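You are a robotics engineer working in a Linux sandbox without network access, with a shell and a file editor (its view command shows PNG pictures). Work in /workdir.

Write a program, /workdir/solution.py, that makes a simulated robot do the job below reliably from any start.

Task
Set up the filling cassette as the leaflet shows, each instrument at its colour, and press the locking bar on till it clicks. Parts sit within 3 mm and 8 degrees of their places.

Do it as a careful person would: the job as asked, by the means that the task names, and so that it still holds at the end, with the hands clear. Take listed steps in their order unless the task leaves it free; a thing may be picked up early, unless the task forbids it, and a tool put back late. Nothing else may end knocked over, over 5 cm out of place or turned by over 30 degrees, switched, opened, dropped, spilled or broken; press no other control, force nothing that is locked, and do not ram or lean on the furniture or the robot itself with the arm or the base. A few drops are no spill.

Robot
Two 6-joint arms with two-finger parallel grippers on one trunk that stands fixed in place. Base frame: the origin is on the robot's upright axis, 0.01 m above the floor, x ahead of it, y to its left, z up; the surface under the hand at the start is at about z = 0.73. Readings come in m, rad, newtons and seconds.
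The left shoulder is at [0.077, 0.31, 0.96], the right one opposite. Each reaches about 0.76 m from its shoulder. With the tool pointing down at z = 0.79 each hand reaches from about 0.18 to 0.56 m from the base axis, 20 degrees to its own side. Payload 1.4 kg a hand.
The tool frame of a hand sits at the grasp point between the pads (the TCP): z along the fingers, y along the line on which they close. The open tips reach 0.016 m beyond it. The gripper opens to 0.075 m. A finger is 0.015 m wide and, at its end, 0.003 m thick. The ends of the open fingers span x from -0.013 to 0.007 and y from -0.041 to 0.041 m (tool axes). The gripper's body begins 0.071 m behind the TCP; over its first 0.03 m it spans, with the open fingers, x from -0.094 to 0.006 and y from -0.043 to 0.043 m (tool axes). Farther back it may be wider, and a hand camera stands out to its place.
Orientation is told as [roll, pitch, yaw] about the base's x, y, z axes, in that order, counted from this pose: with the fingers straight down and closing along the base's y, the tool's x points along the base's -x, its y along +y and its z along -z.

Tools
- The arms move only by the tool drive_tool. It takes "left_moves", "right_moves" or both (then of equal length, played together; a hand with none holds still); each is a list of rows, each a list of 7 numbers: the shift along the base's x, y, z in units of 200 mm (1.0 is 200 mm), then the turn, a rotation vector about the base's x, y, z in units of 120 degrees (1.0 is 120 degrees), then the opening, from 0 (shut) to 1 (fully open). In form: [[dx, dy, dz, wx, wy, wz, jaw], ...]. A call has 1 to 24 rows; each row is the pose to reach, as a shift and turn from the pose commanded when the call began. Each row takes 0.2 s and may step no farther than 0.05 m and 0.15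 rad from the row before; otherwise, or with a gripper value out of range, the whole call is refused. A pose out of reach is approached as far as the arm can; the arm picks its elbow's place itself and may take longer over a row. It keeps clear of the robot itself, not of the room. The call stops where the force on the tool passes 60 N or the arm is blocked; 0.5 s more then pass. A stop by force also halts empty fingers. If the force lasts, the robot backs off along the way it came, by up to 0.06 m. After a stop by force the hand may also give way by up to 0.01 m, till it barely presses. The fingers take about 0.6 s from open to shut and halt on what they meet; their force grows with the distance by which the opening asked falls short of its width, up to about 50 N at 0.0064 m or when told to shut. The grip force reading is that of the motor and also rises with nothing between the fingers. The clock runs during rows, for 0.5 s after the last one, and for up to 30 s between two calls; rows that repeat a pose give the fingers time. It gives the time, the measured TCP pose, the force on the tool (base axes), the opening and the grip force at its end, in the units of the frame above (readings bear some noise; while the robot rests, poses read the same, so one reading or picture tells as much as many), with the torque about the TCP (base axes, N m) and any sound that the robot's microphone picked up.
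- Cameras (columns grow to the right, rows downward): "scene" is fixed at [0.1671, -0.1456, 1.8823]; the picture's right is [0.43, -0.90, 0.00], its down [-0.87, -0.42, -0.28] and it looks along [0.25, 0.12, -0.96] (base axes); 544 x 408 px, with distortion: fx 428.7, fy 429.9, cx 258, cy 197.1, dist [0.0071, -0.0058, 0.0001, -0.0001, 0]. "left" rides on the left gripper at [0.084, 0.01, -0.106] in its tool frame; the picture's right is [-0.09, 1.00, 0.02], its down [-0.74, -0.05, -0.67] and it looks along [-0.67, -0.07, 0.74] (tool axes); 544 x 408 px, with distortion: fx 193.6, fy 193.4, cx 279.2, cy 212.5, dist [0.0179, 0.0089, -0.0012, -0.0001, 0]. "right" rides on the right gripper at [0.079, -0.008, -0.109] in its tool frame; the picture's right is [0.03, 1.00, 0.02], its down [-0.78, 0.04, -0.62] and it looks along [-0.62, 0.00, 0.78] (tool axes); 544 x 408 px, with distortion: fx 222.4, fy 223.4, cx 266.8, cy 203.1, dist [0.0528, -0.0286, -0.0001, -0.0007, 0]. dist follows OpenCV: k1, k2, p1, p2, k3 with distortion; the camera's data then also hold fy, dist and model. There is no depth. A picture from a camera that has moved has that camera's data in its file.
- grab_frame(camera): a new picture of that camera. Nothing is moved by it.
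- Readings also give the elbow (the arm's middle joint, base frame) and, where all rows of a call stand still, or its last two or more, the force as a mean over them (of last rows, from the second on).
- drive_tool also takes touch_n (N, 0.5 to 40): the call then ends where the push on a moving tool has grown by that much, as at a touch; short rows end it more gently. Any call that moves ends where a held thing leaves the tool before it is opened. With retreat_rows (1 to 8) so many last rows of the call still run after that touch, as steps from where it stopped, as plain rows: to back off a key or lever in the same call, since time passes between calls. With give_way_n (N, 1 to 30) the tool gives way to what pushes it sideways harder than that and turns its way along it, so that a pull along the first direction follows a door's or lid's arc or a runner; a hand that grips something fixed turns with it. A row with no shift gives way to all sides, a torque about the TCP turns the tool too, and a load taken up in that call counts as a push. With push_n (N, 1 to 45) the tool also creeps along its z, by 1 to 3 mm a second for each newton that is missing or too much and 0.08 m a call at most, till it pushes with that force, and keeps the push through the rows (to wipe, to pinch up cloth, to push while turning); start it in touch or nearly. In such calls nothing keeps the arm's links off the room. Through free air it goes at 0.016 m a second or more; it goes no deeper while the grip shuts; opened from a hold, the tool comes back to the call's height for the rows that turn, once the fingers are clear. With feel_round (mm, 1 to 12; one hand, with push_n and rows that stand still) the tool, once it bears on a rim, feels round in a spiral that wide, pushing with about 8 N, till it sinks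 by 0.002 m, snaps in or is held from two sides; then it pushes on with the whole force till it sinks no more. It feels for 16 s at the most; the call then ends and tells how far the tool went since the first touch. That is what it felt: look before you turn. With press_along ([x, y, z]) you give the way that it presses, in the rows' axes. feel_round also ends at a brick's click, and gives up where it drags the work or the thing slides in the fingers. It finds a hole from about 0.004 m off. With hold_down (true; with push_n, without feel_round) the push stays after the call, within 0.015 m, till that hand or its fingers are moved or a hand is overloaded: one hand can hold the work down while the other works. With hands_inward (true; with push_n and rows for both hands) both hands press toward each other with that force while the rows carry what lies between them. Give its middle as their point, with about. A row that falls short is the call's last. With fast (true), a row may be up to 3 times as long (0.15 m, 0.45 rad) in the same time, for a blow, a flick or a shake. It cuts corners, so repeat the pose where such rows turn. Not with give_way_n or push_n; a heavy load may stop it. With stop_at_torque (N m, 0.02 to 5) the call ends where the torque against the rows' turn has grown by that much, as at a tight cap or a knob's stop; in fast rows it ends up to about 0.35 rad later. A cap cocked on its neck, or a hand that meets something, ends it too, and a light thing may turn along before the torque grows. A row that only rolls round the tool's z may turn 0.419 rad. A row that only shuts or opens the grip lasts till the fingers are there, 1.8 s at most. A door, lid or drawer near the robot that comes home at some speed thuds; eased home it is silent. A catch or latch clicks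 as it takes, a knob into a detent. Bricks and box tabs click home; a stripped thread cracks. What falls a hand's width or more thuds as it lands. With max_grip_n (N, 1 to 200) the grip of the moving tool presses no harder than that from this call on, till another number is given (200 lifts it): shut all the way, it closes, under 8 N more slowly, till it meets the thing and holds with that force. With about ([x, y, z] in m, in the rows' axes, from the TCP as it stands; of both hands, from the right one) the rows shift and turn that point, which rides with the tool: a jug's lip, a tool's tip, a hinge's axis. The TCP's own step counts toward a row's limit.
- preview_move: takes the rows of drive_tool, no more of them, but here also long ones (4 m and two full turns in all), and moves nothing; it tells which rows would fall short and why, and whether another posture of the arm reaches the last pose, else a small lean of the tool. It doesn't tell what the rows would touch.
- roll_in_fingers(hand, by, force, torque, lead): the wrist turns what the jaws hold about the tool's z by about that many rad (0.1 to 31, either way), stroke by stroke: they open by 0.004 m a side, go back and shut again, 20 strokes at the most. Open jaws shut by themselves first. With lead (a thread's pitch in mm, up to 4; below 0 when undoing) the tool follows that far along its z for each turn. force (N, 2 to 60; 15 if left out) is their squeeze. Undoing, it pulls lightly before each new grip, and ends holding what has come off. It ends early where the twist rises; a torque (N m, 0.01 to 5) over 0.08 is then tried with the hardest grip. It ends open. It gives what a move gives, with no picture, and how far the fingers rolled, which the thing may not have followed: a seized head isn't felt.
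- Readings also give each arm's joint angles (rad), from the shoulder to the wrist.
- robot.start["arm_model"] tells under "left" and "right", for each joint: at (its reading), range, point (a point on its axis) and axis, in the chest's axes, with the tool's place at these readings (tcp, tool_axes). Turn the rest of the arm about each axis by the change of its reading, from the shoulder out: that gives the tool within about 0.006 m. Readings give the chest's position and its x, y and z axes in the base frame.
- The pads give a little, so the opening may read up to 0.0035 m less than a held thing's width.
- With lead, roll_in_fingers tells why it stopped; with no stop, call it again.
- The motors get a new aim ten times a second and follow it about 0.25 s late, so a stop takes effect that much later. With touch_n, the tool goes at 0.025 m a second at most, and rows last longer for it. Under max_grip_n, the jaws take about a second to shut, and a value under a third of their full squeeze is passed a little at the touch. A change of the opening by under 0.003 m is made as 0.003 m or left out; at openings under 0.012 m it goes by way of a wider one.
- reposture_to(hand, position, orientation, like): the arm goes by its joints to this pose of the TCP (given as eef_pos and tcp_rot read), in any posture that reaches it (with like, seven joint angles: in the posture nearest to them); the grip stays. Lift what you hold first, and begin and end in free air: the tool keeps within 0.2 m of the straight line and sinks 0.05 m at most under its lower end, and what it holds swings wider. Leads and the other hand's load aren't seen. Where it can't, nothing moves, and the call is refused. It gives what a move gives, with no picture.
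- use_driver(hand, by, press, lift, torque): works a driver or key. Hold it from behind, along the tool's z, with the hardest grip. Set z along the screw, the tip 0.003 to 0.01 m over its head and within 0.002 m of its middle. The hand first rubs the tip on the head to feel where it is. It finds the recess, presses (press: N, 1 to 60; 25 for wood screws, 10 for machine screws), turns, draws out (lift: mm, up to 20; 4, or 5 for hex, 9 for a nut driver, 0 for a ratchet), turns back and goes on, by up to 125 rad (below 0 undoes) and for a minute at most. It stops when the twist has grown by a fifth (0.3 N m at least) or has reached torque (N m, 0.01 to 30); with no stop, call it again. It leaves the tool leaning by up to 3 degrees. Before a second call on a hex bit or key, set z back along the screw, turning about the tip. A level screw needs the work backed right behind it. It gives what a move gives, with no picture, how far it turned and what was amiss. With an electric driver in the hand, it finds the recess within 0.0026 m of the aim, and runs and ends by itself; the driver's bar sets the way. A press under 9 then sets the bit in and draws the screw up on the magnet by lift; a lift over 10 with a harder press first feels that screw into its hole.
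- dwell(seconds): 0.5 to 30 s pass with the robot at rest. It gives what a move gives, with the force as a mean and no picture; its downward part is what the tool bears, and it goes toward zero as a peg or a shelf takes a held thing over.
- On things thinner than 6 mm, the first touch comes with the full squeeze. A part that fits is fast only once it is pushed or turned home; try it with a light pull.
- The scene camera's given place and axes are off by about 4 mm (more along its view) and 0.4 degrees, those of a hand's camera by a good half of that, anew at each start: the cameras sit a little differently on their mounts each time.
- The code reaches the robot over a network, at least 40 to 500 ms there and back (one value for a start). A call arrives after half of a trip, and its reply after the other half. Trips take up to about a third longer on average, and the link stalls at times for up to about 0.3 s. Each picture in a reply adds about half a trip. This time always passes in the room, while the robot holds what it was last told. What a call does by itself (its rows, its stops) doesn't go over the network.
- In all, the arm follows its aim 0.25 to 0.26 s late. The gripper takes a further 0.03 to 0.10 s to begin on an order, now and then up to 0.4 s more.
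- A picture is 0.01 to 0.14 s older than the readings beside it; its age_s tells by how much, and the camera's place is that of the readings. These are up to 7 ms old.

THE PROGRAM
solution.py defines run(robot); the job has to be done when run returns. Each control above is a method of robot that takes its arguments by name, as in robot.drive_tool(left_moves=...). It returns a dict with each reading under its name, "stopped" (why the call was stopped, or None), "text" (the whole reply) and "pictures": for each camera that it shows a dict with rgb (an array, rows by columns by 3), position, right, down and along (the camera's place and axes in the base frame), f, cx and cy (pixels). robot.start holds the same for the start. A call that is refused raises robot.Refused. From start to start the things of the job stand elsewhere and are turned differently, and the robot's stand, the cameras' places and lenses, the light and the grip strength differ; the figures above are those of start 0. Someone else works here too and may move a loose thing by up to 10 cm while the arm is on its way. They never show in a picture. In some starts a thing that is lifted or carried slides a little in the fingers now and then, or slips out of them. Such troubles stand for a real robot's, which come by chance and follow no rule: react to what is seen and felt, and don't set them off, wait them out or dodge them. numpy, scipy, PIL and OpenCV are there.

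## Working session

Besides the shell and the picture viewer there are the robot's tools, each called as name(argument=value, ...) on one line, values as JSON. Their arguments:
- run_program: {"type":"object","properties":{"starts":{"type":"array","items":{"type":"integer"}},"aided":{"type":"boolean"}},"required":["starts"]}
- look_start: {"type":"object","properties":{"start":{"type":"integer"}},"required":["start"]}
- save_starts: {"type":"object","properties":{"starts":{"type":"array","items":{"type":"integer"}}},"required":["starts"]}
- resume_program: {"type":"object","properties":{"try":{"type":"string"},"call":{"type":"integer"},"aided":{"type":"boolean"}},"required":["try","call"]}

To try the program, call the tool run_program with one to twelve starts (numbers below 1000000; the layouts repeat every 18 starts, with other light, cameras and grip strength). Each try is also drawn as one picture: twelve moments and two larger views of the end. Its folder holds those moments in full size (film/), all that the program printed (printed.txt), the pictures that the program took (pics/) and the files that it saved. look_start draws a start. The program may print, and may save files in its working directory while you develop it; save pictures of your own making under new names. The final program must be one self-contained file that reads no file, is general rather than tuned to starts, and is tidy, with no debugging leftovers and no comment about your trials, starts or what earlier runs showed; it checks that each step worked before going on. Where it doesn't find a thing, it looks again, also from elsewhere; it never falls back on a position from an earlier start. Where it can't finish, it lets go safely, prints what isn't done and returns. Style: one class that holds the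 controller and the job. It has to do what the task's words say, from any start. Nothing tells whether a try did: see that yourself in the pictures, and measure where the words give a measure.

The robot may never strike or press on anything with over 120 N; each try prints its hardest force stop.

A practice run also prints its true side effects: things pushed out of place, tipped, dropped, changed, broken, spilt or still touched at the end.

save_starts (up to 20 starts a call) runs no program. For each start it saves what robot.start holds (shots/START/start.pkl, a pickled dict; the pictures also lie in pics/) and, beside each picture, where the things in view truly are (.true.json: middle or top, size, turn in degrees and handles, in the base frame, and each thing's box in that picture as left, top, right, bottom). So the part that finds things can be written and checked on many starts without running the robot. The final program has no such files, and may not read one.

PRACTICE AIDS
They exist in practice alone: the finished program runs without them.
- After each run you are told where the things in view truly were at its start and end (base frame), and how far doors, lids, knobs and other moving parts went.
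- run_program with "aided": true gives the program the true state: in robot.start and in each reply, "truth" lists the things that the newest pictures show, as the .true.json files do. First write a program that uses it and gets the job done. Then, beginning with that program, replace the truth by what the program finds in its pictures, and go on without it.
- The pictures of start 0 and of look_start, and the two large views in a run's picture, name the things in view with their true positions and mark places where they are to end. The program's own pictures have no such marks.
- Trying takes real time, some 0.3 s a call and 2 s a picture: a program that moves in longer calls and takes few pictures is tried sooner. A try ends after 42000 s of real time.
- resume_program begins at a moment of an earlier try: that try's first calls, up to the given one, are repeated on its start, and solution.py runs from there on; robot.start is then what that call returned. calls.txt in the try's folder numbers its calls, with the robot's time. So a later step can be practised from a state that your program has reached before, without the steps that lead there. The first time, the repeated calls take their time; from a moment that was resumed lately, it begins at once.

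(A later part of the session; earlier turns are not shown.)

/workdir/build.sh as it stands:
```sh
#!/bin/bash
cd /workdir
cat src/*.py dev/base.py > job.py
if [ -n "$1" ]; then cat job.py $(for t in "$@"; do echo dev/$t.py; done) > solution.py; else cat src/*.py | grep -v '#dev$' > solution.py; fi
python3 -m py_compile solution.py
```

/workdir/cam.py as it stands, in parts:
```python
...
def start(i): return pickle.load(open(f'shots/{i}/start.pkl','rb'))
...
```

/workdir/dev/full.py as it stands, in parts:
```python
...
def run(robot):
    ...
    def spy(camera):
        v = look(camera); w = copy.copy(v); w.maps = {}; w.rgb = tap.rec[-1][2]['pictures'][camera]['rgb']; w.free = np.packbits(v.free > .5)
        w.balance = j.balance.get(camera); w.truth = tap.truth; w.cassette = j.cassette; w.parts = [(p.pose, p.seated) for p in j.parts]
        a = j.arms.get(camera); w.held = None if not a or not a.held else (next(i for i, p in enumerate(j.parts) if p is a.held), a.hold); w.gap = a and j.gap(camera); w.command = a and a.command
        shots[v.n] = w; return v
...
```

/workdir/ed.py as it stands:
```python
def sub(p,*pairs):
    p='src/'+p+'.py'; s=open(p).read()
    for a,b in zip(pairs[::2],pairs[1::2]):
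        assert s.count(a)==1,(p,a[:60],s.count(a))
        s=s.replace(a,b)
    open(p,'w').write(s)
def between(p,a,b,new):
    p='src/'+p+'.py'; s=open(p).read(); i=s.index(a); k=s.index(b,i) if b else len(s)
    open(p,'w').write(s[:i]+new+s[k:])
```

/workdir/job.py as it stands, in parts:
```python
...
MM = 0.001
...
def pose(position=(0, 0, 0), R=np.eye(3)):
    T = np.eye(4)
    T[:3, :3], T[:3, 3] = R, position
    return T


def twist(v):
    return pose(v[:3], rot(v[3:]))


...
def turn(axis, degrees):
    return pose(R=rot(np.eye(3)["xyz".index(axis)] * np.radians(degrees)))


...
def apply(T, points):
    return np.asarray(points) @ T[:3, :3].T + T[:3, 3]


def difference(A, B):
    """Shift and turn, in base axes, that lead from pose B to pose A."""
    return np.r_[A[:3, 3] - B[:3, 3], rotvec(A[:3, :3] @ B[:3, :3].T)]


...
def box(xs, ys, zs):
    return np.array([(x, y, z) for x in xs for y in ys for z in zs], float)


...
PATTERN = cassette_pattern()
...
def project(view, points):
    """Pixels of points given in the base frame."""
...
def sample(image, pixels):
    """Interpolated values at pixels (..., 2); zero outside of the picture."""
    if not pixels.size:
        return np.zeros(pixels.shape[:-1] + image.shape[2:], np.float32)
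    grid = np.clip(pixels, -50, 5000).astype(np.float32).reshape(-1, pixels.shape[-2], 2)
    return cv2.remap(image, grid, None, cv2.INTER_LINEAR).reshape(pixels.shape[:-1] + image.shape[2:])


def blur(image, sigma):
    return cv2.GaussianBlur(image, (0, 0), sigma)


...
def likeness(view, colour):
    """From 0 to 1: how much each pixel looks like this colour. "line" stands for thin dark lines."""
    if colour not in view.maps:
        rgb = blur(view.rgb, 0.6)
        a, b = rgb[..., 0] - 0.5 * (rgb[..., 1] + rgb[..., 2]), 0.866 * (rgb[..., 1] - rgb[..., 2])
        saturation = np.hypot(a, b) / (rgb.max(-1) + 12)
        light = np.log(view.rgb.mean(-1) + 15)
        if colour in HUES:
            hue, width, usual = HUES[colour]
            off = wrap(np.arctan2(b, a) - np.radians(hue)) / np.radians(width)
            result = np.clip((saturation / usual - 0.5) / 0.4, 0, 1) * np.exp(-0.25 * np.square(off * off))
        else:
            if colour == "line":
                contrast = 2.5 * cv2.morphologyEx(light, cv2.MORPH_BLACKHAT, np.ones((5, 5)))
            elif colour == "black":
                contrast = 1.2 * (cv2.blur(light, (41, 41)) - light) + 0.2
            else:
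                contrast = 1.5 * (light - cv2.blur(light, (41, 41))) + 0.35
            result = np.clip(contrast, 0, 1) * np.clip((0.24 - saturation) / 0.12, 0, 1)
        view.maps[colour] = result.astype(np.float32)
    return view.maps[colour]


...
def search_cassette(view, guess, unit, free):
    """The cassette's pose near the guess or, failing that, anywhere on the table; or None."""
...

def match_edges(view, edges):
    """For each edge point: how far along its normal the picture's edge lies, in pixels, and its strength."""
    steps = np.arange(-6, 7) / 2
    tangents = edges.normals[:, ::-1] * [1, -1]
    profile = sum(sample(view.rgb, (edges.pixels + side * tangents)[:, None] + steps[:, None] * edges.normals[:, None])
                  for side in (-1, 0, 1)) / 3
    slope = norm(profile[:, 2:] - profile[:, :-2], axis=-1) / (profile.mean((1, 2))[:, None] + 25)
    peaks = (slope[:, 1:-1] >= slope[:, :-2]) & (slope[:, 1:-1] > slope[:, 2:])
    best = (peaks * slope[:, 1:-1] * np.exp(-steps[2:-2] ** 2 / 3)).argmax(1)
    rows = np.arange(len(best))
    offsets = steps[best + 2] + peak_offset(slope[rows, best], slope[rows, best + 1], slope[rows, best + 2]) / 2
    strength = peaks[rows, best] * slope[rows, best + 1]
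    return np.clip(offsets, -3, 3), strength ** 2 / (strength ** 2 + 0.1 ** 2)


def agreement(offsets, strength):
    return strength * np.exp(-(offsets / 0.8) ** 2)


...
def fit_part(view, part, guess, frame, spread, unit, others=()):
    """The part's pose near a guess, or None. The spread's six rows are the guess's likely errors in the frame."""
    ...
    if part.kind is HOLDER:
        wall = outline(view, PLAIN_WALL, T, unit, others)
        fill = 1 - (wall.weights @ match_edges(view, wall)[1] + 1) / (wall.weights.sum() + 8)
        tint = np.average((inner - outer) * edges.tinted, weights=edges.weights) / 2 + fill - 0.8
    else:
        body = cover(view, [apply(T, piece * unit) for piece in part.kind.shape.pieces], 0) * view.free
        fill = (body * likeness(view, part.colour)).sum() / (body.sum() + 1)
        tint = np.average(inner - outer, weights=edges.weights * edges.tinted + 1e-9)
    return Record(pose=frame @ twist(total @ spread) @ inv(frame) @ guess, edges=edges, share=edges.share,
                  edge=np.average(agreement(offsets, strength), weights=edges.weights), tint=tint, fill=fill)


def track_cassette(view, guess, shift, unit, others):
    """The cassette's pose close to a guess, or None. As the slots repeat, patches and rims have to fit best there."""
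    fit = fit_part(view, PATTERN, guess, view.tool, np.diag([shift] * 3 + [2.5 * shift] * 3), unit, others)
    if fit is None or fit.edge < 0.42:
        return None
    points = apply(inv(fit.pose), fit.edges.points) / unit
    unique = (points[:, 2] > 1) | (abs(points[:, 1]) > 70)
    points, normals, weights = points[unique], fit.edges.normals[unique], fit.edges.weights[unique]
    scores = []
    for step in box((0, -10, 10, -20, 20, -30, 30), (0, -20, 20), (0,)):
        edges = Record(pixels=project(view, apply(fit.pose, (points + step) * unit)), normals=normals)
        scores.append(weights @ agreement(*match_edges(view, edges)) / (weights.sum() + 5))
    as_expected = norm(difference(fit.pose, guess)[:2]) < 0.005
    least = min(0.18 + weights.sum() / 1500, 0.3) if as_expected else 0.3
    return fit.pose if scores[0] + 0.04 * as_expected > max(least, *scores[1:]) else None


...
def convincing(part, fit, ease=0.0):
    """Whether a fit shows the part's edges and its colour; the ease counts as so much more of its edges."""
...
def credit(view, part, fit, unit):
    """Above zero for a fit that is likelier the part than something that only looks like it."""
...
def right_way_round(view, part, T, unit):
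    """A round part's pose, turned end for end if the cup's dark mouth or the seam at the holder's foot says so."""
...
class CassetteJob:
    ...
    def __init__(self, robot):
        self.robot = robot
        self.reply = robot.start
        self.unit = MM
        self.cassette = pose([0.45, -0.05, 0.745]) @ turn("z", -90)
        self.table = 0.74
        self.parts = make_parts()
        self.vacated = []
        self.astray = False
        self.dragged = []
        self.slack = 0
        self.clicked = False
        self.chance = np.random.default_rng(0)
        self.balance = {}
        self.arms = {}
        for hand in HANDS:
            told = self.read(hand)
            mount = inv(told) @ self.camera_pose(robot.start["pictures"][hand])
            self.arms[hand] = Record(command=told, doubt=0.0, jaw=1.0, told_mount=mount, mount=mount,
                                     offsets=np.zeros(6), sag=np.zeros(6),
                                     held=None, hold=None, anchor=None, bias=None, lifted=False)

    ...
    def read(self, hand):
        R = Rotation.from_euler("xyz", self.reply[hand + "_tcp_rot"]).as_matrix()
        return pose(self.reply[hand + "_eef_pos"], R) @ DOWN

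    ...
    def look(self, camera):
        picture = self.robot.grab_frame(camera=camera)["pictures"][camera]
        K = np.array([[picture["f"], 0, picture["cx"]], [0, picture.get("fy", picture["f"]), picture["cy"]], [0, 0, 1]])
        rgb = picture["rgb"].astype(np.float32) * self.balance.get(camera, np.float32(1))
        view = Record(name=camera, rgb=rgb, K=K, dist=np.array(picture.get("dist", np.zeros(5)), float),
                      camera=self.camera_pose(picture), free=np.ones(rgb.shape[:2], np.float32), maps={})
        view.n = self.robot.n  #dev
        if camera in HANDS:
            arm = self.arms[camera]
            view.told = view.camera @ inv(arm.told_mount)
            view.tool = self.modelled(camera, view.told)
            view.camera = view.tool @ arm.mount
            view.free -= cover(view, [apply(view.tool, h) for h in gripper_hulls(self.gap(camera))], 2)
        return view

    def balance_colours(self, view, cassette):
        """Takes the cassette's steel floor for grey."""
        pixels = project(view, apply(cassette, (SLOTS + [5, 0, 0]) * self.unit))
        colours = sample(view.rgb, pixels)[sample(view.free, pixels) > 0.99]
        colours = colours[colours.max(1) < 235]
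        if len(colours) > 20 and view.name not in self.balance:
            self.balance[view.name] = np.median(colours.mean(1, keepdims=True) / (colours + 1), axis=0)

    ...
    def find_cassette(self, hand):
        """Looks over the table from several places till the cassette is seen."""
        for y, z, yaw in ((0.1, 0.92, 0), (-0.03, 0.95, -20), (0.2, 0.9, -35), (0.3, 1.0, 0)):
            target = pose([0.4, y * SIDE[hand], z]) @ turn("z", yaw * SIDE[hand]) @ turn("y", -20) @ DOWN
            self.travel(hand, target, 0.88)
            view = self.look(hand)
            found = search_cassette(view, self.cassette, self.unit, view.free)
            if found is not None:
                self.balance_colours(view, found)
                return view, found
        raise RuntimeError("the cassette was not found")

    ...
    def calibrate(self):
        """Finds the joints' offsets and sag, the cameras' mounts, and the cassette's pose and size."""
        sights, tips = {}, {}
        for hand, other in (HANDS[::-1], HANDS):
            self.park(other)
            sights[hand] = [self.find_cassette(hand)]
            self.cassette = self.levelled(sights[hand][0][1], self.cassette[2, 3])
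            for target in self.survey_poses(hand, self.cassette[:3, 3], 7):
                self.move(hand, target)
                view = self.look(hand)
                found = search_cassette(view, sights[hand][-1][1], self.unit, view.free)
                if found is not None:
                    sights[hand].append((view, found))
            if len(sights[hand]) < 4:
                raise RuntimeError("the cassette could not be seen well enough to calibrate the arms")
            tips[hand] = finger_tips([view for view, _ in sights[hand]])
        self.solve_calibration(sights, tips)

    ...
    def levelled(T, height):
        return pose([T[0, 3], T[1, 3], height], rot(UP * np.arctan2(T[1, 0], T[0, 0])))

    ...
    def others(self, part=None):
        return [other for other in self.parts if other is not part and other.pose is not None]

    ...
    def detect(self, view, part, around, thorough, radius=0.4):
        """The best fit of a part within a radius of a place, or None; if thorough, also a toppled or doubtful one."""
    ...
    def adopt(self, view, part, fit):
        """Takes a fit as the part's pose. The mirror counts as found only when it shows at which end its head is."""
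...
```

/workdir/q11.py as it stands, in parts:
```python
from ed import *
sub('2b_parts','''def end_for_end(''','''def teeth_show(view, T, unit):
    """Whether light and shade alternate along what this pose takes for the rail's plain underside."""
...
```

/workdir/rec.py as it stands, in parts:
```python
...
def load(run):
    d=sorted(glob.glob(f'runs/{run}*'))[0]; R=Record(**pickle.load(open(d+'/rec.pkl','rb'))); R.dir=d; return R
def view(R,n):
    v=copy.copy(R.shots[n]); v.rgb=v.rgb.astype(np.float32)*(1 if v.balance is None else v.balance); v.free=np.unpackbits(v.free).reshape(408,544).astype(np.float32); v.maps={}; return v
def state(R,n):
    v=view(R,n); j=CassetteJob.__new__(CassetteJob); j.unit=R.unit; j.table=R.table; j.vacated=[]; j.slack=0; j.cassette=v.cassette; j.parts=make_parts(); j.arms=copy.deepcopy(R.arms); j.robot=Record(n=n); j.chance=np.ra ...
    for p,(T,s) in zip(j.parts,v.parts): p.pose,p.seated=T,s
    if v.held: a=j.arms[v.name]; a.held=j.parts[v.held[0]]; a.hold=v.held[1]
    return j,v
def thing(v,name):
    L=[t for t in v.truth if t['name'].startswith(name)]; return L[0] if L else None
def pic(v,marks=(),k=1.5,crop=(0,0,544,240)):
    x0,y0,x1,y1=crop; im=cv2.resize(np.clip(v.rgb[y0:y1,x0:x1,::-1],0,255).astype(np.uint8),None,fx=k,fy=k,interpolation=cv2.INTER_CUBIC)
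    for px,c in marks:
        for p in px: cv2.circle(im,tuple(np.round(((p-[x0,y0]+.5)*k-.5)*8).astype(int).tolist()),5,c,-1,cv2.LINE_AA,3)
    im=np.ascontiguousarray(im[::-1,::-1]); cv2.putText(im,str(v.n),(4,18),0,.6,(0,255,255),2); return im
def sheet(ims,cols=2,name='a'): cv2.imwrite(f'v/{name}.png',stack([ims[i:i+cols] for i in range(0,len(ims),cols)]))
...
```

run_program(starts=[200], aided=true)

```text
start 200: the program ran to its end; ended at 95 s after 54 calls; force stops 0; side effects: none; picture: runs/049_start200/film.png
truly, at the start (base frame, m): filling cassette middle [0.469, 0.002, 0.753], turned -80.0 degrees; silicone rail middle [0.466, -0.325, 0.752], turned 108.0 degrees; silicone rail middle [0.507, -0.329, 0.752], turned 116.0 degrees; red mirror middle [0.457, 0.268, 0.756], turned -103.0 degrees; orange explorer middle [0.475, 0.347, 0.756], turned -103.0 degrees; yellow pocket probe middle [0.446, 0.216, 0.756], turned -103.0 degrees; green excavator middle [0.487, 0.399, 0.756], turned -103.0 degrees; blue plugger middle [0.469, 0.321, 0.756], turned -103.0 degrees; purple burnisher middle [0.451, 0.242, 0.756], turned -103.0 degrees; white liner applicator middle [0.481, 0.372, 0.756], turned -103.0 degrees; black composite paddle middle [0.463, 0.294, 0.756], turned -103.0 degrees; red bur stand middle [0.563, -0.217, 0.761], turned -148.0 degrees; liner cup middle [0.566, -0.283, 0.756], turned 128.0 degrees; pellet holder middle [0.605, -0.368, 0.759], turned -99.0 degrees; locking bar middle [0.535, -0.305, 0.752], turned 111.0 degrees; grey drying tray middle [0.466, 0.307, 0.749], turned -103.0 degrees
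truly, at the end (base frame, m): filling cassette middle [0.469, 0.002, 0.753], turned -80.0 degrees; silicone rail middle [0.466, -0.325, 0.752], turned 108.0 degrees; silicone rail middle [0.507, -0.329, 0.752], turned 116.0 degrees; red mirror middle [0.457, 0.268, 0.756], turned -103.0 degrees; orange explorer middle [0.475, 0.347, 0.756], turned -103.0 degrees; yellow pocket probe middle [0.446, 0.216, 0.756], turned -103.0 degrees; green excavator middle [0.487, 0.399, 0.756], turned -103.0 degrees; blue plugger middle [0.469, 0.321, 0.756], turned -103.0 degrees; purple burnisher middle [0.451, 0.242, 0.756], turned -103.0 degrees; white liner applicator middle [0.481, 0.372, 0.756], turned -103.0 degrees; black composite paddle middle [0.463, 0.294, 0.756], turned -103.0 degrees; red bur stand middle [0.563, -0.217, 0.761], turned -148.0 degrees; liner cup middle [0.566, -0.283, 0.756], turned 128.0 degrees; pellet holder middle [0.604, -0.326, 0.759], turned -98.0 degrees; locking bar middle [0.535, -0.305, 0.752], turned 111.0 degrees; grey drying tray middle [0.466, 0.307, 0.749], turned -103.0 degrees
Stopped: peeked. Not done: rail, rail, red instrument, orange instrument, yellow instrument, green instrument, blue instrument, purple instrument, white instrument, black instrument, pellet holder, liner cup, bur stand, locking bar.
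real 76 s, 54 calls, 24 pictures, not seated: ['rail', 'rail', 'red instrument', 'orange instrument', 'yellow instrument', 'green instrument', 'blue instrument', 'purple instrument', 'white instrument', 'black instrument', 'pellet holder', 'liner cup', 'bur stand', 'locking bar']
```

```bash
cd /workdir && python3 - <<'E'
from rec import *
R=load('049_start200'); ns=[n for n in R.shots if n>34][:-1]
sheet([pic(view(R,n),k=1) for n in ns],3)
E
```

```text
(no output)
```

View /workdir/v/a.png

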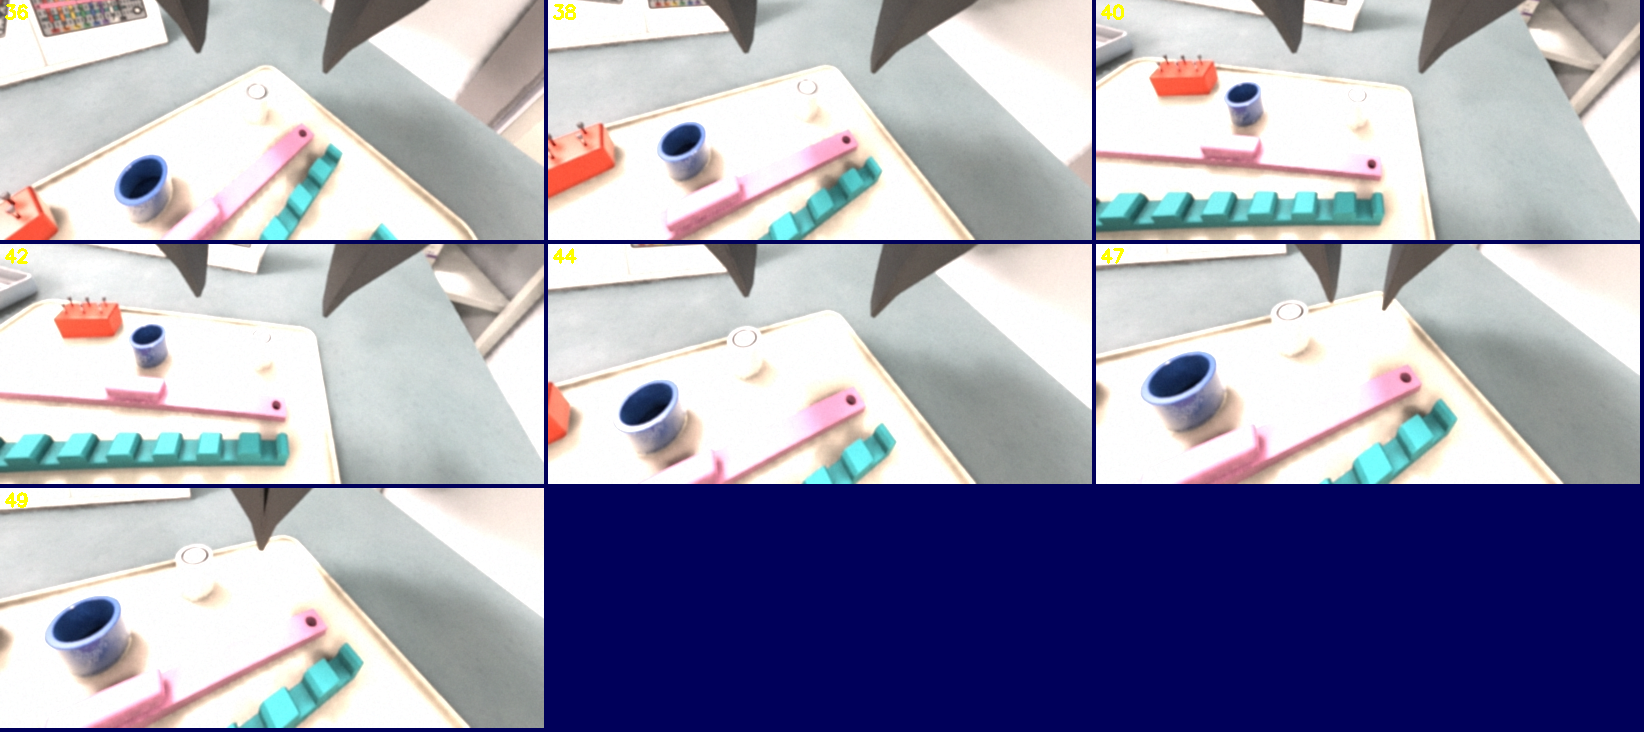

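```bash
cd /workdir && cat > x6.py <<'E'
import glob, numpy as np, cv2
from multiprocessing import Pool
def f(d):
    out=[]
    for h in ('left','right'):
        fs=sorted(glob.glob(d+'/pics/*_%s.png'%h))[1:]
        if len(fs)<8: continue
        s=np.array([(cv2.imread(f).min(-1)>245).mean() for f in fs]); m=np.cumsum(s)/np.arange(1,len(s)+1)
        out.append((round(s.mean(),3),d,h,len(s),round(s[0],3),round(m[7],3),round(m[7:].max(),3),round(s.max(),3)))
    return out
ds=[d for k in range(34,50) for d in glob.glob('runs/%03d_*'%k)]
L=sorted(sum(Pool().map(f,ds),[]),reverse=True); print(len(L),'mean, run, hand, n, first, mean8, max running, max')
for l in L[:16]: print(l)
E
python3 x6.py; nproc
```

```text
189 mean, run, hand, n, first, mean8, max running, max
(np.float64(0.319), 'runs/049_start200', 'right', 15, np.float64(0.311), np.float64(0.369), np.float64(0.369), np.float64(0.462))
(np.float64(0.316), 'runs/048_start200', 'right', 79, np.float64(0.339), np.float64(0.378), np.float64(0.378), np.float64(0.584))
(np.float64(0.115), 'runs/042_start83', 'right', 154, np.float64(0.081), np.float64(0.091), np.float64(0.117), np.float64(0.346))
(np.float64(0.104), 'runs/044_start83', 'right', 101, np.float64(0.08), np.float64(0.092), np.float64(0.106), np.float64(0.338))
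(np.float64(0.028), 'runs/045_start106', 'left', 56, np.float64(0.048), np.float64(0.033), np.float64(0.033), np.float64(0.111))
(np.float64(0.021), 'runs/047_start216', 'right', 126, np.float64(0.01), np.float64(0.03), np.float64(0.035), np.float64(0.095))
(np.float64(0.019), 'runs/046_start137', 'right', 103, np.float64(0.063), np.float64(0.033), np.float64(0.035), np.float64(0.13))
(np.float64(0.013), 'runs/046_start130', 'right', 76, np.float64(0.0), np.float64(0.009), np.float64(0.013), np.float64(0.174))
(np.float64(0.013), 'runs/043_start500008', 'right', 75, np.float64(0.02), np.float64(0.022), np.float64(0.022), np.float64(0.062))
(np.float64(0.011), 'runs/047_start201', 'right', 105, np.float64(0.001), np.float64(0.025), np.float64(0.025), np.float64(0.121))
(np.float64(0.01), 'runs/046_start136', 'right', 99, np.float64(0.005), np.float64(0.008), np.float64(0.01), np.float64(0.156))
(np.float64(0.01), 'runs/035_start80', 'right', 77, np.float64(0.026), np.float64(0.013), np.float64(0.015), np.float64(0.14))
(np.float64(0.01), 'runs/035_start73', 'right', 72, np.float64(0.01), np.float64(0.006), np.float64(0.011), np.float64(0.128))
(np.float64(0.009), 'runs/046_start168', 'right', 74, np.float64(0.0), np.float64(0.014), np.float64(0.014), np.float64(0.047))
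(np.float64(0.009), 'runs/035_start71', 'left', 55, np.float64(0.017), np.float64(0.009), np.float64(0.01), np.float64(0.041))
(np.float64(0.008), 'runs/044_start101', 'right', 117, np.float64(0.014), np.float64(0.009), np.float64(0.011), np.float64(0.05))
2
```

```bash
cd /workdir && cat > x7.py <<'E'
from rec import *
# fits at the true places in the dazzled pictures
G = pose([.469, .002, 0]) @ turn('z', -80)
def true_pose(j,v,name,z):
    t=thing(v,name)
    if t is None: return None
    return j.levelled(j.cassette,0)@inv(G)@pose([*t['centre'][:2],j.table+z])@turn('z',t['yaw'])
CASES=[('048_start200',[36,42,44,46,48,50,52,54,56,58,64,84,86,108,110]),('049_start200',[36,38,40,42,44,47,49])]
NAMES=((10,'pellet'),(11,'liner cup'),(12,'red bur'),(13,'locking'))
if __name__=='__main__':
  for i,name in NAMES:
    for run,ns in CASES:
        R=load(run)
        for n in ns:
            j,v=state(R,n)
            for p in j.parts: p.pose=None
            p=j.parts[i]; T=true_pose(j,v,name,.0055)
            if T is None: continue
            if i==12: T=T@turn('z',0)
            fit=fit_part(v,p,T,pose(T[:3,3]),np.diag([.003,.003,.001,.005,.005,.02]),j.unit,[])
            if fit: print(name,run[:3],n,difference(fit.pose,T)[:3]*1e3,'sh %.2f e %.2f t %.2f f %.2f'%(fit.share,fit.edge,fit.tint,fit.fill),convincing(p,fit),'credit %.2f'%credit(v,p,fit,j.unit), 'flip' if i==11 and right_way_round(v,p,fit.pose,j.unit)[2,2]<0 else '', getattr(v,'shine',''))
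E
python3 x7.py
```

```text
pellet 048 36 [0.9 0.4 0.1] sh 0.60 e 0.01 t 0.17 f 0.97 False credit -0.61  
pellet 048 42 [ 4.1 -0.4  0.6] sh 1.00 e 0.05 t 0.17 f 0.97 False credit -0.56  
pellet 048 44 [ 6.1 -0.9  0.8] sh 0.93 e 0.22 t 0.16 f 0.96 False credit -0.40  
pellet 048 46 [ 5.  -0.5  0.5] sh 1.00 e 0.10 t 0.18 f 0.97 False credit -0.48  
pellet 048 48 [ 4.6 -1.   0.8] sh 1.00 e 0.06 t 0.21 f 0.99 False credit -0.47  
pellet 048 50 [2.2 0.2 0.1] sh 1.00 e 0.05 t 0.18 f 0.97 False credit -0.54  
pellet 048 52 [ 4.6 -2.   0.6] sh 0.40 e 0.13 t 0.19 f 0.96 False credit -0.37  
pellet 048 54 [ 4.1 -1.2  0.4] sh 1.00 e 0.25 t 0.22 f 0.97 False credit -0.14  
pellet 048 56 [ 6.6 -1.5  0.8] sh 0.83 e 0.20 t 0.18 f 0.96 False credit -0.39  
pellet 048 58 [-0.4 -0.7  0.1] sh 0.62 e 0.02 t 0.17 f 0.97 False credit -0.61  
pellet 048 64 [ 5.9 -2.6  1.2] sh 0.86 e 0.28 t 0.29 f 0.98 False credit 0.11  
pellet 048 84 [3.4 0.  0.3] sh 1.00 e 0.06 t 0.17 f 0.96 False credit -0.55  
pellet 048 108 [4.4 0.6 0.7] sh 1.00 e 0.10 t 0.16 f 0.96 False credit -0.52  
pellet 049 36 [ 5.6 -0.2  0.4] sh 1.00 e 0.21 t 0.20 f 0.96 False credit -0.25  
pellet 049 38 [ 6.6 -1.2  0.6] sh 1.00 e 0.17 t 0.20 f 0.97 False credit -0.31  
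pellet 049 40 [ 5.9 -1.8  0.5] sh 1.00 e 0.12 t 0.20 f 0.97 False credit -0.40  
pellet 049 42 [ 1.6 -1.7  0.1] sh 1.00 e 0.03 t 0.13 f 0.93 False credit -0.64  
pellet 049 44 [5.7 0.4 0.7] sh 1.00 e 0.31 t 0.26 f 0.98 True credit 0.05  
pellet 049 47 [4.3 0.9 1.6] sh 1.00 e 0.35 t 0.27 f 0.98 True credit 0.12  
pellet 049 49 [5.2 0.6 1. ] sh 1.00 e 0.31 t 0.26 f 0.98 True credit 0.02  
liner cup 048 36 [ 4.2 -2.1  0.2] sh 1.00 e 0.38 t -0.06 f 0.45 False credit -0.13  0.28670725
liner cup 048 42 [ 3.6 -3.7  0.2] sh 1.00 e 0.43 t -0.04 f 0.41 False credit -0.06  0.28875506
liner cup 048 44 [ 3.7 -3.2  0. ] sh 1.00 e 0.43 t -0.12 f 0.38 False credit -0.14  0.30838597
liner cup 048 46 [ 4.9 -0.5 -0.4] sh 1.00 e 0.34 t -0.01 f 0.51 False credit -0.12  0.21822374
liner cup 048 48 [ 4.4 -1.6  0.1] sh 1.00 e 0.34 t -0.03 f 0.45 False credit -0.14  0.31535715
liner cup 048 50 [ 4.3 -2.4 -1. ] sh 1.00 e 0.35 t 0.08 f 0.51 False credit -0.03  0.30975878
liner cup 048 52 [ 4.5 -1.2  0.3] sh 1.00 e 0.36 t -0.03 f 0.47 False credit -0.12  0.2698626
liner cup 048 54 [ 4.4 -2.2 -1.3] sh 1.00 e 0.44 t 0.13 f 0.57 True credit 0.13  0.2763783
liner cup 048 56 [ 4.5 -3.1  0.3] sh 1.00 e 0.31 t -0.07 f 0.45 False credit -0.21  0.25766364
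liner cup 048 58 [ 4.4 -2.   0.4] sh 0.63 e 0.50 t -0.01 f 0.42 False credit 0.04  
liner cup 048 84 [ 3.8 -1.5  0.1] sh 1.00 e 0.38 t -0.02 f 0.46 False credit -0.09  0.31824195
liner cup 048 86 [7.5 1.4 0.4] sh 1.00 e 0.27 t -0.11 f 0.33 False credit -0.29  0.3298781
liner cup 048 108 [ 3.5 -0.8  0.1] sh 1.00 e 0.42 t -0.07 f 0.37 False credit -0.11  0.28979298
liner cup 048 110 [6.5 0.9 0.3] sh 1.00 e 0.30 t -0.10 f 0.34 False credit -0.24  0.34075183
liner cup 049 36 [ 5.1 -0.3 -0.8] sh 1.00 e 0.57 t 0.10 f 0.61 True credit 0.22  0.21743377
liner cup 049 38 [ 6.3 -0.5 -0.5] sh 1.00 e 0.51 t -0.05 f 0.50 False credit 0.01  0.23784722
liner cup 049 40 [ 4.7 -2.9 -0.2] sh 1.00 e 0.28 t 0.01 f 0.36 False credit -0.17  0.33213976
liner cup 049 42 [ 3.  -1.  -0.1] sh 1.00 e 0.28 t 0.07 f 0.36 False credit -0.10  0.35643032
liner cup 049 44 [2.2 0.1 0.1] sh 1.00 e 0.22 t 0.04 f 0.39 False credit -0.20  0.38433778
liner cup 049 47 [ 4.9  1.3 -0.3] sh 1.00 e 0.46 t -0.08 f 0.47 False credit -0.07  0.26441118
liner cup 049 49 [ 4.8  0.9 -0.1] sh 1.00 e 0.47 t -0.08 f 0.47 False credit -0.06  0.26290444
red bur 048 36 [ 5.2 -0.1  0.5] sh 0.58 e 0.75 t 0.48 f 0.74 True credit 0.78  
red bur 048 42 [ 5.5 -0.8  0.5] sh 0.46 e 0.78 t 0.60 f 0.80 True credit 0.93  
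red bur 048 46 [5.4 0.9 0.4] sh 1.00 e 0.56 t 0.31 f 0.51 True credit 0.42  
red bur 048 48 [ 5.  -1.  -0.2] sh 1.00 e 0.52 t 0.50 f 0.82 True credit 0.57  
red bur 048 50 [ 3.6 -1.2  0.7] sh 1.00 e 0.47 t 0.44 f 0.80 True credit 0.46  
red bur 048 52 [ 5.9 -1.   0.5] sh 0.90 e 0.66 t 0.49 f 0.71 True credit 0.70  
red bur 048 54 [ 4.5 -1.1  0.7] sh 1.00 e 0.57 t 0.39 f 0.54 True credit 0.51  
red bur 048 58 [ 4.2 -2.3 -0. ] sh 1.00 e 0.55 t 0.47 f 0.82 True credit 0.57  
red bur 048 84 [ 4.4 -1.5 -0.2] sh 0.89 e 0.46 t 0.58 f 0.87 True credit 0.58  
red bur 048 86 [4.9 0.8 1.1] sh 0.47 e 0.76 t 0.76 f 0.90 True credit 1.07  
red bur 048 110 [4.6 0.2 0.7] sh 0.47 e 0.76 t 0.70 f 0.87 True credit 1.01  
red bur 049 36 [5.6 1.7 0.4] sh 0.21 e 0.34 t 0.23 f 0.49 True credit 0.12  
red bur 049 38 [ 5.9 -0.   1.1] sh 0.58 e 0.51 t 0.33 f 0.66 True credit 0.39  
red bur 049 40 [ 5.2  0.6 -0.1] sh 1.00 e 0.61 t 0.59 f 0.87 True credit 0.75  
red bur 049 42 [5.7 1.  0. ] sh 1.00 e 0.57 t 0.54 f 0.81 True credit 0.66  
red bur 049 44 [4.8 1.1 0.1] sh 0.19 e 0.49 t 0.44 f 0.85 True credit 0.48  
locking 048 36 [ 4.9 -0.7 -1. ] sh 0.98 e 0.38 t 0.00 f 0.18 False credit -0.07  
locking 048 42 [ 4.9 -1.6 -0.7] sh 0.88 e 0.39 t 0.01 f 0.22 False credit -0.05  
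locking 048 44 [ 4.4 -2.3 -0.3] sh 0.83 e 0.38 t -0.01 f 0.24 False credit -0.08  
locking 048 46 [ 4.5 -0.5 -0.1] sh 1.00 e 0.43 t -0.01 f 0.16 False credit -0.03  
locking 048 48 [ 3.8 -1.8  0.4] sh 0.83 e 0.35 t 0.03 f 0.22 False credit -0.07  
locking 048 50 [ 3.1  1.5 -0.4] sh 0.59 e 0.36 t 0.23 f 0.15 False credit 0.14  
locking 048 52 [ 4.9 -2.  -0.7] sh 1.00 e 0.39 t -0.01 f 0.20 False credit -0.07  
locking 048 54 [ 3.6 -1.8  0.2] sh 0.78 e 0.42 t 0.11 f 0.43 False credit 0.08  
locking 048 56 [ 4.6 -2.6 -0.1] sh 0.85 e 0.41 t 0.01 f 0.20 False credit -0.03  
locking 048 58 [ 4.2 -2.5  0.2] sh 1.00 e 0.28 t 0.11 f 0.29 False credit -0.06  
locking 048 64 [-0.   0.4  0.1] sh 0.00 e 0.30 t 0.11 f 0.00 False credit -0.03  
locking 048 84 [ 3.6 -1.8  0.1] sh 1.00 e 0.38 t 0.14 f 0.48 False credit 0.08  
locking 048 86 [ 5.3  0.1 -0.3] sh 0.89 e 0.42 t -0.02 f 0.30 False credit -0.05  
locking 048 108 [ 4.3  0.4 -0.1] sh 0.87 e 0.39 t 0.02 f 0.22 False credit -0.04  
locking 048 110 [ 4.5 -0.6 -0.4] sh 0.89 e 0.44 t -0.01 f 0.30 False credit -0.03  
locking 049 36 [ 4.5 -0.4  0.9] sh 0.23 e 0.37 t 0.14 f 0.29 False credit 0.06  
locking 049 38 [ 5.2 -1.6  0.8] sh 0.45 e 0.42 t 0.06 f 0.31 False credit 0.02  
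locking 049 40 [ 4.  -1.4  0.4] sh 0.86 e 0.40 t 0.00 f 0.19 False credit -0.04  
locking 049 42 [ 4.4 -1.   0.5] sh 0.87 e 0.40 t -0.01 f 0.18 False credit -0.06  
locking 049 44 [ 4.6 -0.2  0.6] sh 0.22 e 0.42 t 0.05 f 0.24 False credit 0.02  
locking 049 47 [4.5 0.4 0.6] sh 0.26 e 0.40 t 0.10 f 0.27 False credit 0.04  
locking 049 49 [ 4.5 -0.1  0.8] sh 0.26 e 0.39 t 0.05 f 0.22 False credit -0.01  
```

```bash
cd /workdir && cp src_v11/2a_vis.py src/2a_vis.py && cat > x8.py <<'E'
from ed import *
sub('2a_vis','''        rgb = blur(view.rgb, 0.6)
''','''        rgb = blur(view.rgb + 250 * view.glare * view.clipped, 0.6)
''','''            result = np.clip((saturation / usual - 0.5) / 0.4, 0, 1) * np.exp(-0.25 * np.square(off * off))
''','''            result = np.clip((saturation / usual + view.glare - 0.5) / 0.4, 0, 1) * np.exp(-0.25 * np.square(off * off))
''')
sub('2b_parts','''    strength = peaks[rows, best] * slope[rows, best + 1]
''','''    inner, outer = sample(view.clipped, edges.pixels + edges.normals * [[[-1.5]], [[1.5]]]).mean(-1)
    offsets += BLOOM * view.glare * (outer - inner)
    strength = peaks[rows, best] * slope[rows, best + 1]
''','''def match_edges(''','''BLOOM = 3
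def match_edges(''')
sub('3a_job','''        view.n = self.robot.n  #dev
''','''        view.clipped = np.clip((picture["rgb"].astype(np.float32) - 240) / 12, 0, 1)
        self.whiteout[camera].append(view.clipped.min(-1).mean())
        view.glare = float(np.clip(np.mean(self.whiteout[camera]) - 0.08, 0, 0.24))
        view.n = self.robot.n  #dev
''','''        self.balance = {}
''','''        self.balance = {}
        self.whiteout = {camera: [] for camera in robot.start["pictures"]}
''')
E
python3 x8.py && sed -i "s/w.maps = {}; w.rgb/w.maps = {}; w.clipped = None; w.rgb/" dev/full.py && python3 - <<'E'
s=open('/workdir/rec.py').read()
s=s.replace("v=copy.copy(R.shots[n]); ","v=copy.copy(R.shots[n]); v.clipped=np.clip((v.rgb.astype(np.float32)-240)/12,0,1); v.glare=getattr(v,'glare',.24*('start200' in R.dir and v.name=='right')); ")
open('/workdir/rec.py','w').write(s)
E
./build.sh full; cat > x9.py <<'E'
from x7 import *
import job
Rs={r:load(r) for r,_ in CASES}; R=Rs['048_start200']; print(R.shots[98].balance)
for B in (0,2,3,4,5):
    job.BLOOM=B; out=[]
    for n in (96,98,120,142,164,188):
        j,v=state(R,n)
        fit=fit_part(v,PATTERN,j.cassette,v.tool,np.diag([.0025]*3+[.006]*3),j.unit,j.others())
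        points = apply(inv(fit.pose), fit.edges.points) / j.unit
        unique = (points[:, 2] > 1) | (abs(points[:, 1]) > 70)
        points, normals, weights = points[unique], fit.edges.normals[unique], fit.edges.weights[unique]
        scores = []
        for step in box((0, -10, 10, -20, 20, -30, 30), (0, -20, 20), (0,)):
            edges = Record(pixels=project(v, apply(fit.pose, (points + step) * j.unit)), normals=normals)
            scores.append(weights @ agreement(*match_edges(v, edges)) / (weights.sum() + 5))
        out.append((fit.edge,scores[0],max(scores[1:])))
    print(B,'cassette',(np.mean(out,0)*100).round())
    for i,name in NAMES:
        out=[]
        for run,ns in CASES:
            for n in ns[::2]:
                j,v=state(Rs[run],n); p=j.parts[i]; T=true_pose(j,v,name,.0055)
                if T is None: continue
                T=pose([.0045,-.001,0])@T
                fit=fit_part(v,p,T,pose(T[:3,3]),np.diag([.003,.003,.001,.005,.005,.02]),j.unit,[])
                if fit: out.append((fit.edge,fit.tint,fit.fill,convincing(p,fit),credit(v,p,fit,j.unit)))
        print('   ',name,(np.mean(out,0)*100).round())
E
python3 x9.py
```

```text
None
0 cassette [52. 23. 18.]
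    pellet [ 19.  21.  97.  20. -27.]
    liner cup [38. 12. 54. 36.  4.]
    red bur [ 61.  44.  96. 100.  60.]
    locking [39.  6. 30.  0.  0.]
2 cassette [62. 30. 20.]
    pellet [ 22.  21.  97.  30. -24.]
    liner cup [44. 12. 54. 55. 11.]
    red bur [ 62.  45.  96. 100.  62.]
    locking [45.  7. 30.  0.  8.]
3 cassette [62. 32. 22.]
    pellet [ 22.  21.  97.  30. -24.]
    liner cup [47. 12. 54. 64. 14.]
    red bur [ 61.  45.  96. 100.  61.]
    locking [47.  8. 30.  8. 10.]
4 cassette [58. 33. 22.]
    pellet [ 20.  21.  97.  30. -26.]
    liner cup [49. 11. 53. 64. 15.]
    red bur [ 61.  45.  96. 100.  60.]
    locking [47.  9. 30.  8. 10.]
5 cassette [52. 31. 22.]
    pellet [ 17.  21.  97.  10. -29.]
    liner cup [50. 10. 53. 64. 15.]
    red bur [ 59.  44.  95. 100.  58.]
    locking [45.  9. 30.  8.  9.]
```

```bash
cd /workdir && cat > x10.py <<'E'
from ed import *
sub('2b_parts','BLOOM = 3\n','','BLOOM * view','3 * view',
'''    return Record(pose=frame @ twist(total @ spread) @ inv(frame) @ guess, edges=edges, share=edges.share,
                  edge=np.average(agreement(offsets, strength), weights=edges.weights), tint=tint, fill=fill)
''','''    edge = np.average(agreement(offsets, strength), weights=edges.weights)
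    return Record(pose=frame @ twist(total @ spread) @ inv(frame) @ guess, edges=edges, share=edges.share,
                  edge=edge + view.glare * (1 - edge), tint=tint, fill=fill + view.glare * fill * (1 - fill) * 2)
''','''    return fit.pose if scores[0] + 0.04 * as_expected > max(least, *scores[1:]) else None
''','''    return fit.pose if scores[0] + 0.04 * as_expected > max(least * (1 - view.glare), *scores[1:]) else None
''')
sub('3a_job','''                    sights[hand].append((view, found))
''','''                    self.balance_colours(view, found)
                    sights[hand].append((view, found))
''')
E
python3 x10.py; ./build.sh full; cat > x11.py <<'E'
from x7 import *
from multiprocessing import Pool
Rs={r:load(r) for r,_ in CASES}; R=Rs['048_start200']
bal={}
for n in range(20,36,2):
    j,v=state(R,n); j.balance={}; j.unit=MM; T=search_cassette(v,j.cassette,MM,v.free)
    if T is not None: j.balance_colours(v,T)
    print(n,T is not None,{k:(b*100) for k,b in j.balance.items()}); bal=bal or j.balance
def f(a):
    run,n=a; S=Rs[run]; S.shots[n].balance=bal.get('right'); j,v=state(S,n); out='%s %d'%(run[:3],n)
    for p in j.parts[10:]: p.pose=None
    for i,name in NAMES[1:]+NAMES[:1]:
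        p=j.parts[i]; T=true_pose(j,v,name,.0055)
        for th in (False,True)[:1+(i==10)]:
            fit=j.detect(v,p,np.array([.54,-.35]),th)
            out+=' | %s '%name[:6]+('-' if not fit else '%s up %.1f c %.2f e %.2f'%('?' if T is None else (fit.pose-T)[:3,3]*1e3-[4.5,-1,0],fit.pose[2,2],credit(v,p,fit,j.unit),fit.edge))
        j.adopt(v,p,fit)
    return out
for o in Pool(2).map(f,[(r,n) for r,ns in CASES for n in ns]): print(o)
E
OMP_NUM_THREADS=1 python3 x11.py
```

```text
20 True {}
22 True {}
24 True {}
26 True {}
28 True {}
30 True {}
32 True {}
34 True {}
048 36 | liner  [ 2.1  0.7 -2.6] up 1.0 c 0.36 e 0.61 | red bu - | lockin - | pellet - | pellet [-61.3  54.3   7.5] up 0.0 c 0.00 e 0.49
048 42 | liner  [ 1.6 -0.3 -1.8] up 1.0 c 0.27 e 0.57 | red bu - | lockin [ 2.7 -2.3 -2.3] up 1.0 c 0.21 e 0.59 | pellet - | pellet [-84.4  79.3  10.8] up 0.0 c 0.19 e 0.52
048 44 | liner  [ 1.2 -0.2 -1.5] up 1.0 c 0.18 e 0.59 | red bu - | lockin [ 2.4 -2.9 -2.2] up 1.0 c 0.21 e 0.62 | pellet - | pellet -
048 46 | liner  [ 1.5  0.8 -2.1] up 1.0 c 0.43 e 0.62 | red bu [-0.   1.3  1.9] up 1.0 c 0.59 e 0.67 | lockin - | pellet - | pellet [-75.4  49.3  12.6] up -0.0 c -0.00 e 0.42
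048 48 | liner  [ 1.8 -1.9 -2.3] up 1.0 c 0.35 e 0.57 | red bu [-0.5  0.1  1.1] up 1.0 c 0.72 e 0.67 | lockin - | pellet - | pellet [-66.6  52.2  10.9] up 0.0 c -0.13 e 0.33
048 50 | liner  [ 1.1 -2.8 -2.9] up 1.0 c 0.40 e 0.61 | red bu [-0.8 -0.4  1.1] up 1.0 c 0.55 e 0.56 | lockin - | pellet [-79.1  49.9  -0.8] up 1.0 c 0.04 e 0.36 | pellet [-44.7  94.5  44.1] up -1.0 c 0.24 e 0.70
048 52 | liner  [ 2.5 -1.1 -2.8] up 1.0 c 0.41 e 0.60 | red bu [-0.1 -0.7  2.6] up 1.0 c 0.77 e 0.76 | lockin [-0.2 -0.9  1. ] up 1.0 c 0.21 e 0.61 | pellet - | pellet [-101.8   82.4   -2. ] up 1.0 c -0.01 e 0.36
048 54 | liner  [ 0.5 -1.1 -1.7] up 1.0 c 0.47 e 0.65 | red bu [-1.4 -1.   3.2] up 1.0 c 0.65 e 0.67 | lockin [-0.8 -1.   0.5] up 1.0 c 0.28 e 0.57 | pellet - | pellet [-47.3  85.4  46.9] up -1.0 c 0.09 e 0.61
048 56 | liner  [ 2.3 -1.8 -1.8] up 1.0 c 0.34 e 0.61 | red bu - | lockin - | pellet - | pellet [-74.3  44.9  11.9] up 0.0 c 0.10 e 0.44
048 58 | liner  - | red bu [-0.6 -0.8  0.4] up 1.0 c 0.85 e 0.71 | lockin [ 0.  -1.6 -0.2] up 1.0 c 0.30 e 0.48 | pellet [-37.3  86.9  -1.4] up 1.0 c 0.01 e 0.53 | pellet [-37.1  86.2  28.9] up -1.0 c 0.27 e 0.79
048 64 | liner  - | red bu - | lockin - | pellet [ 0.7 -1.8  1.9] up 1.0 c 0.40 e 0.56 | pellet [ 0.7 -1.8  1.9] up 1.0 c 0.40 e 0.56
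048 84 | liner  [ 0.3 -2.1 -1.6] up 1.0 c 0.40 e 0.61 | red bu [-0.5 -0.4  0.3] up 1.0 c 0.72 e 0.63 | lockin [-0.6 -1.1  0. ] up 1.0 c 0.30 e 0.54 | pellet - | pellet [-118.7   52.2    9.3] up 0.0 c 0.02 e 0.38
048 86 | liner  [ 9.   3.9 -3.3] up 1.0 c 0.25 e 0.64 | red bu - | lockin [-4.9 -1.  -3.5] up 1.0 c 0.21 e 0.44 | pellet - | pellet [-78.3  46.7  14.2] up -0.0 c 0.01 e 0.59
048 108 | liner  [ 1.   2.2 -1.4] up 1.0 c 0.24 e 0.59 | red bu - | lockin [-14.6  -4.8   2.4] up -0.0 c 0.24 e 0.55 | pellet - | pellet [-87.6  80.5  14.7] up -0.1 c 0.12 e 0.47
048 110 | liner  [ 7.8  3.1 -3.2] up 1.0 c 0.24 e 0.63 | red bu - | lockin - | pellet - | pellet [-64.   54.   10.6] up -0.0 c 0.11 e 0.56
049 36 | liner  [-0.2  0.5  0.7] up 1.0 c 0.49 e 0.71 | red bu - | lockin - | pellet - | pellet [-74.4 -12.4   0.9] up 1.0 c -0.02 e 0.40
049 38 | liner  [1.1 0.1 0.6] up 1.0 c 0.41 e 0.66 | red bu - | lockin - | pellet - | pellet [-69.5  11.3  13.1] up 0.0 c -0.05 e 0.48
049 40 | liner  - | red bu [0.5 1.5 0.2] up 1.0 c 0.72 e 0.72 | lockin - | pellet - | pellet [-62.4  49.4   9. ] up 0.0 c 0.12 e 0.44
049 42 | liner  [14.4 21.5 23.4] up -1.0 c 0.03 e 0.45 | red bu [0.8 1.7 0.5] up 1.0 c 0.68 e 0.70 | lockin - | pellet - | pellet [-53.6 -43.7   5.8] up -0.0 c 0.08 e 0.58
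049 44 | liner  [14.8 13.1 26.4] up -1.0 c 0.02 e 0.45 | red bu - | lockin - | pellet [0.2 1.3 1.3] up 1.0 c 0.26 e 0.53 | pellet [0.2 1.3 1.3] up 1.0 c 0.26 e 0.53
049 47 | liner  [-0.4  1.6  0.8] up 1.0 c 0.33 e 0.64 | red bu - | lockin - | pellet [-0.7  1.6  1.6] up 1.0 c 0.29 e 0.53 | pellet [-0.7  1.6  1.6] up 1.0 c 0.29 e 0.53
049 49 | liner  [-0.2  1.5  0.7] up 1.0 c 0.35 e 0.63 | red bu - | lockin - | pellet [-1.9  1.1  2.7] up 1.0 c 0.23 e 0.52 | pellet [-1.9  1.1  2.7] up 1.0 c 0.23 e 0.52
```

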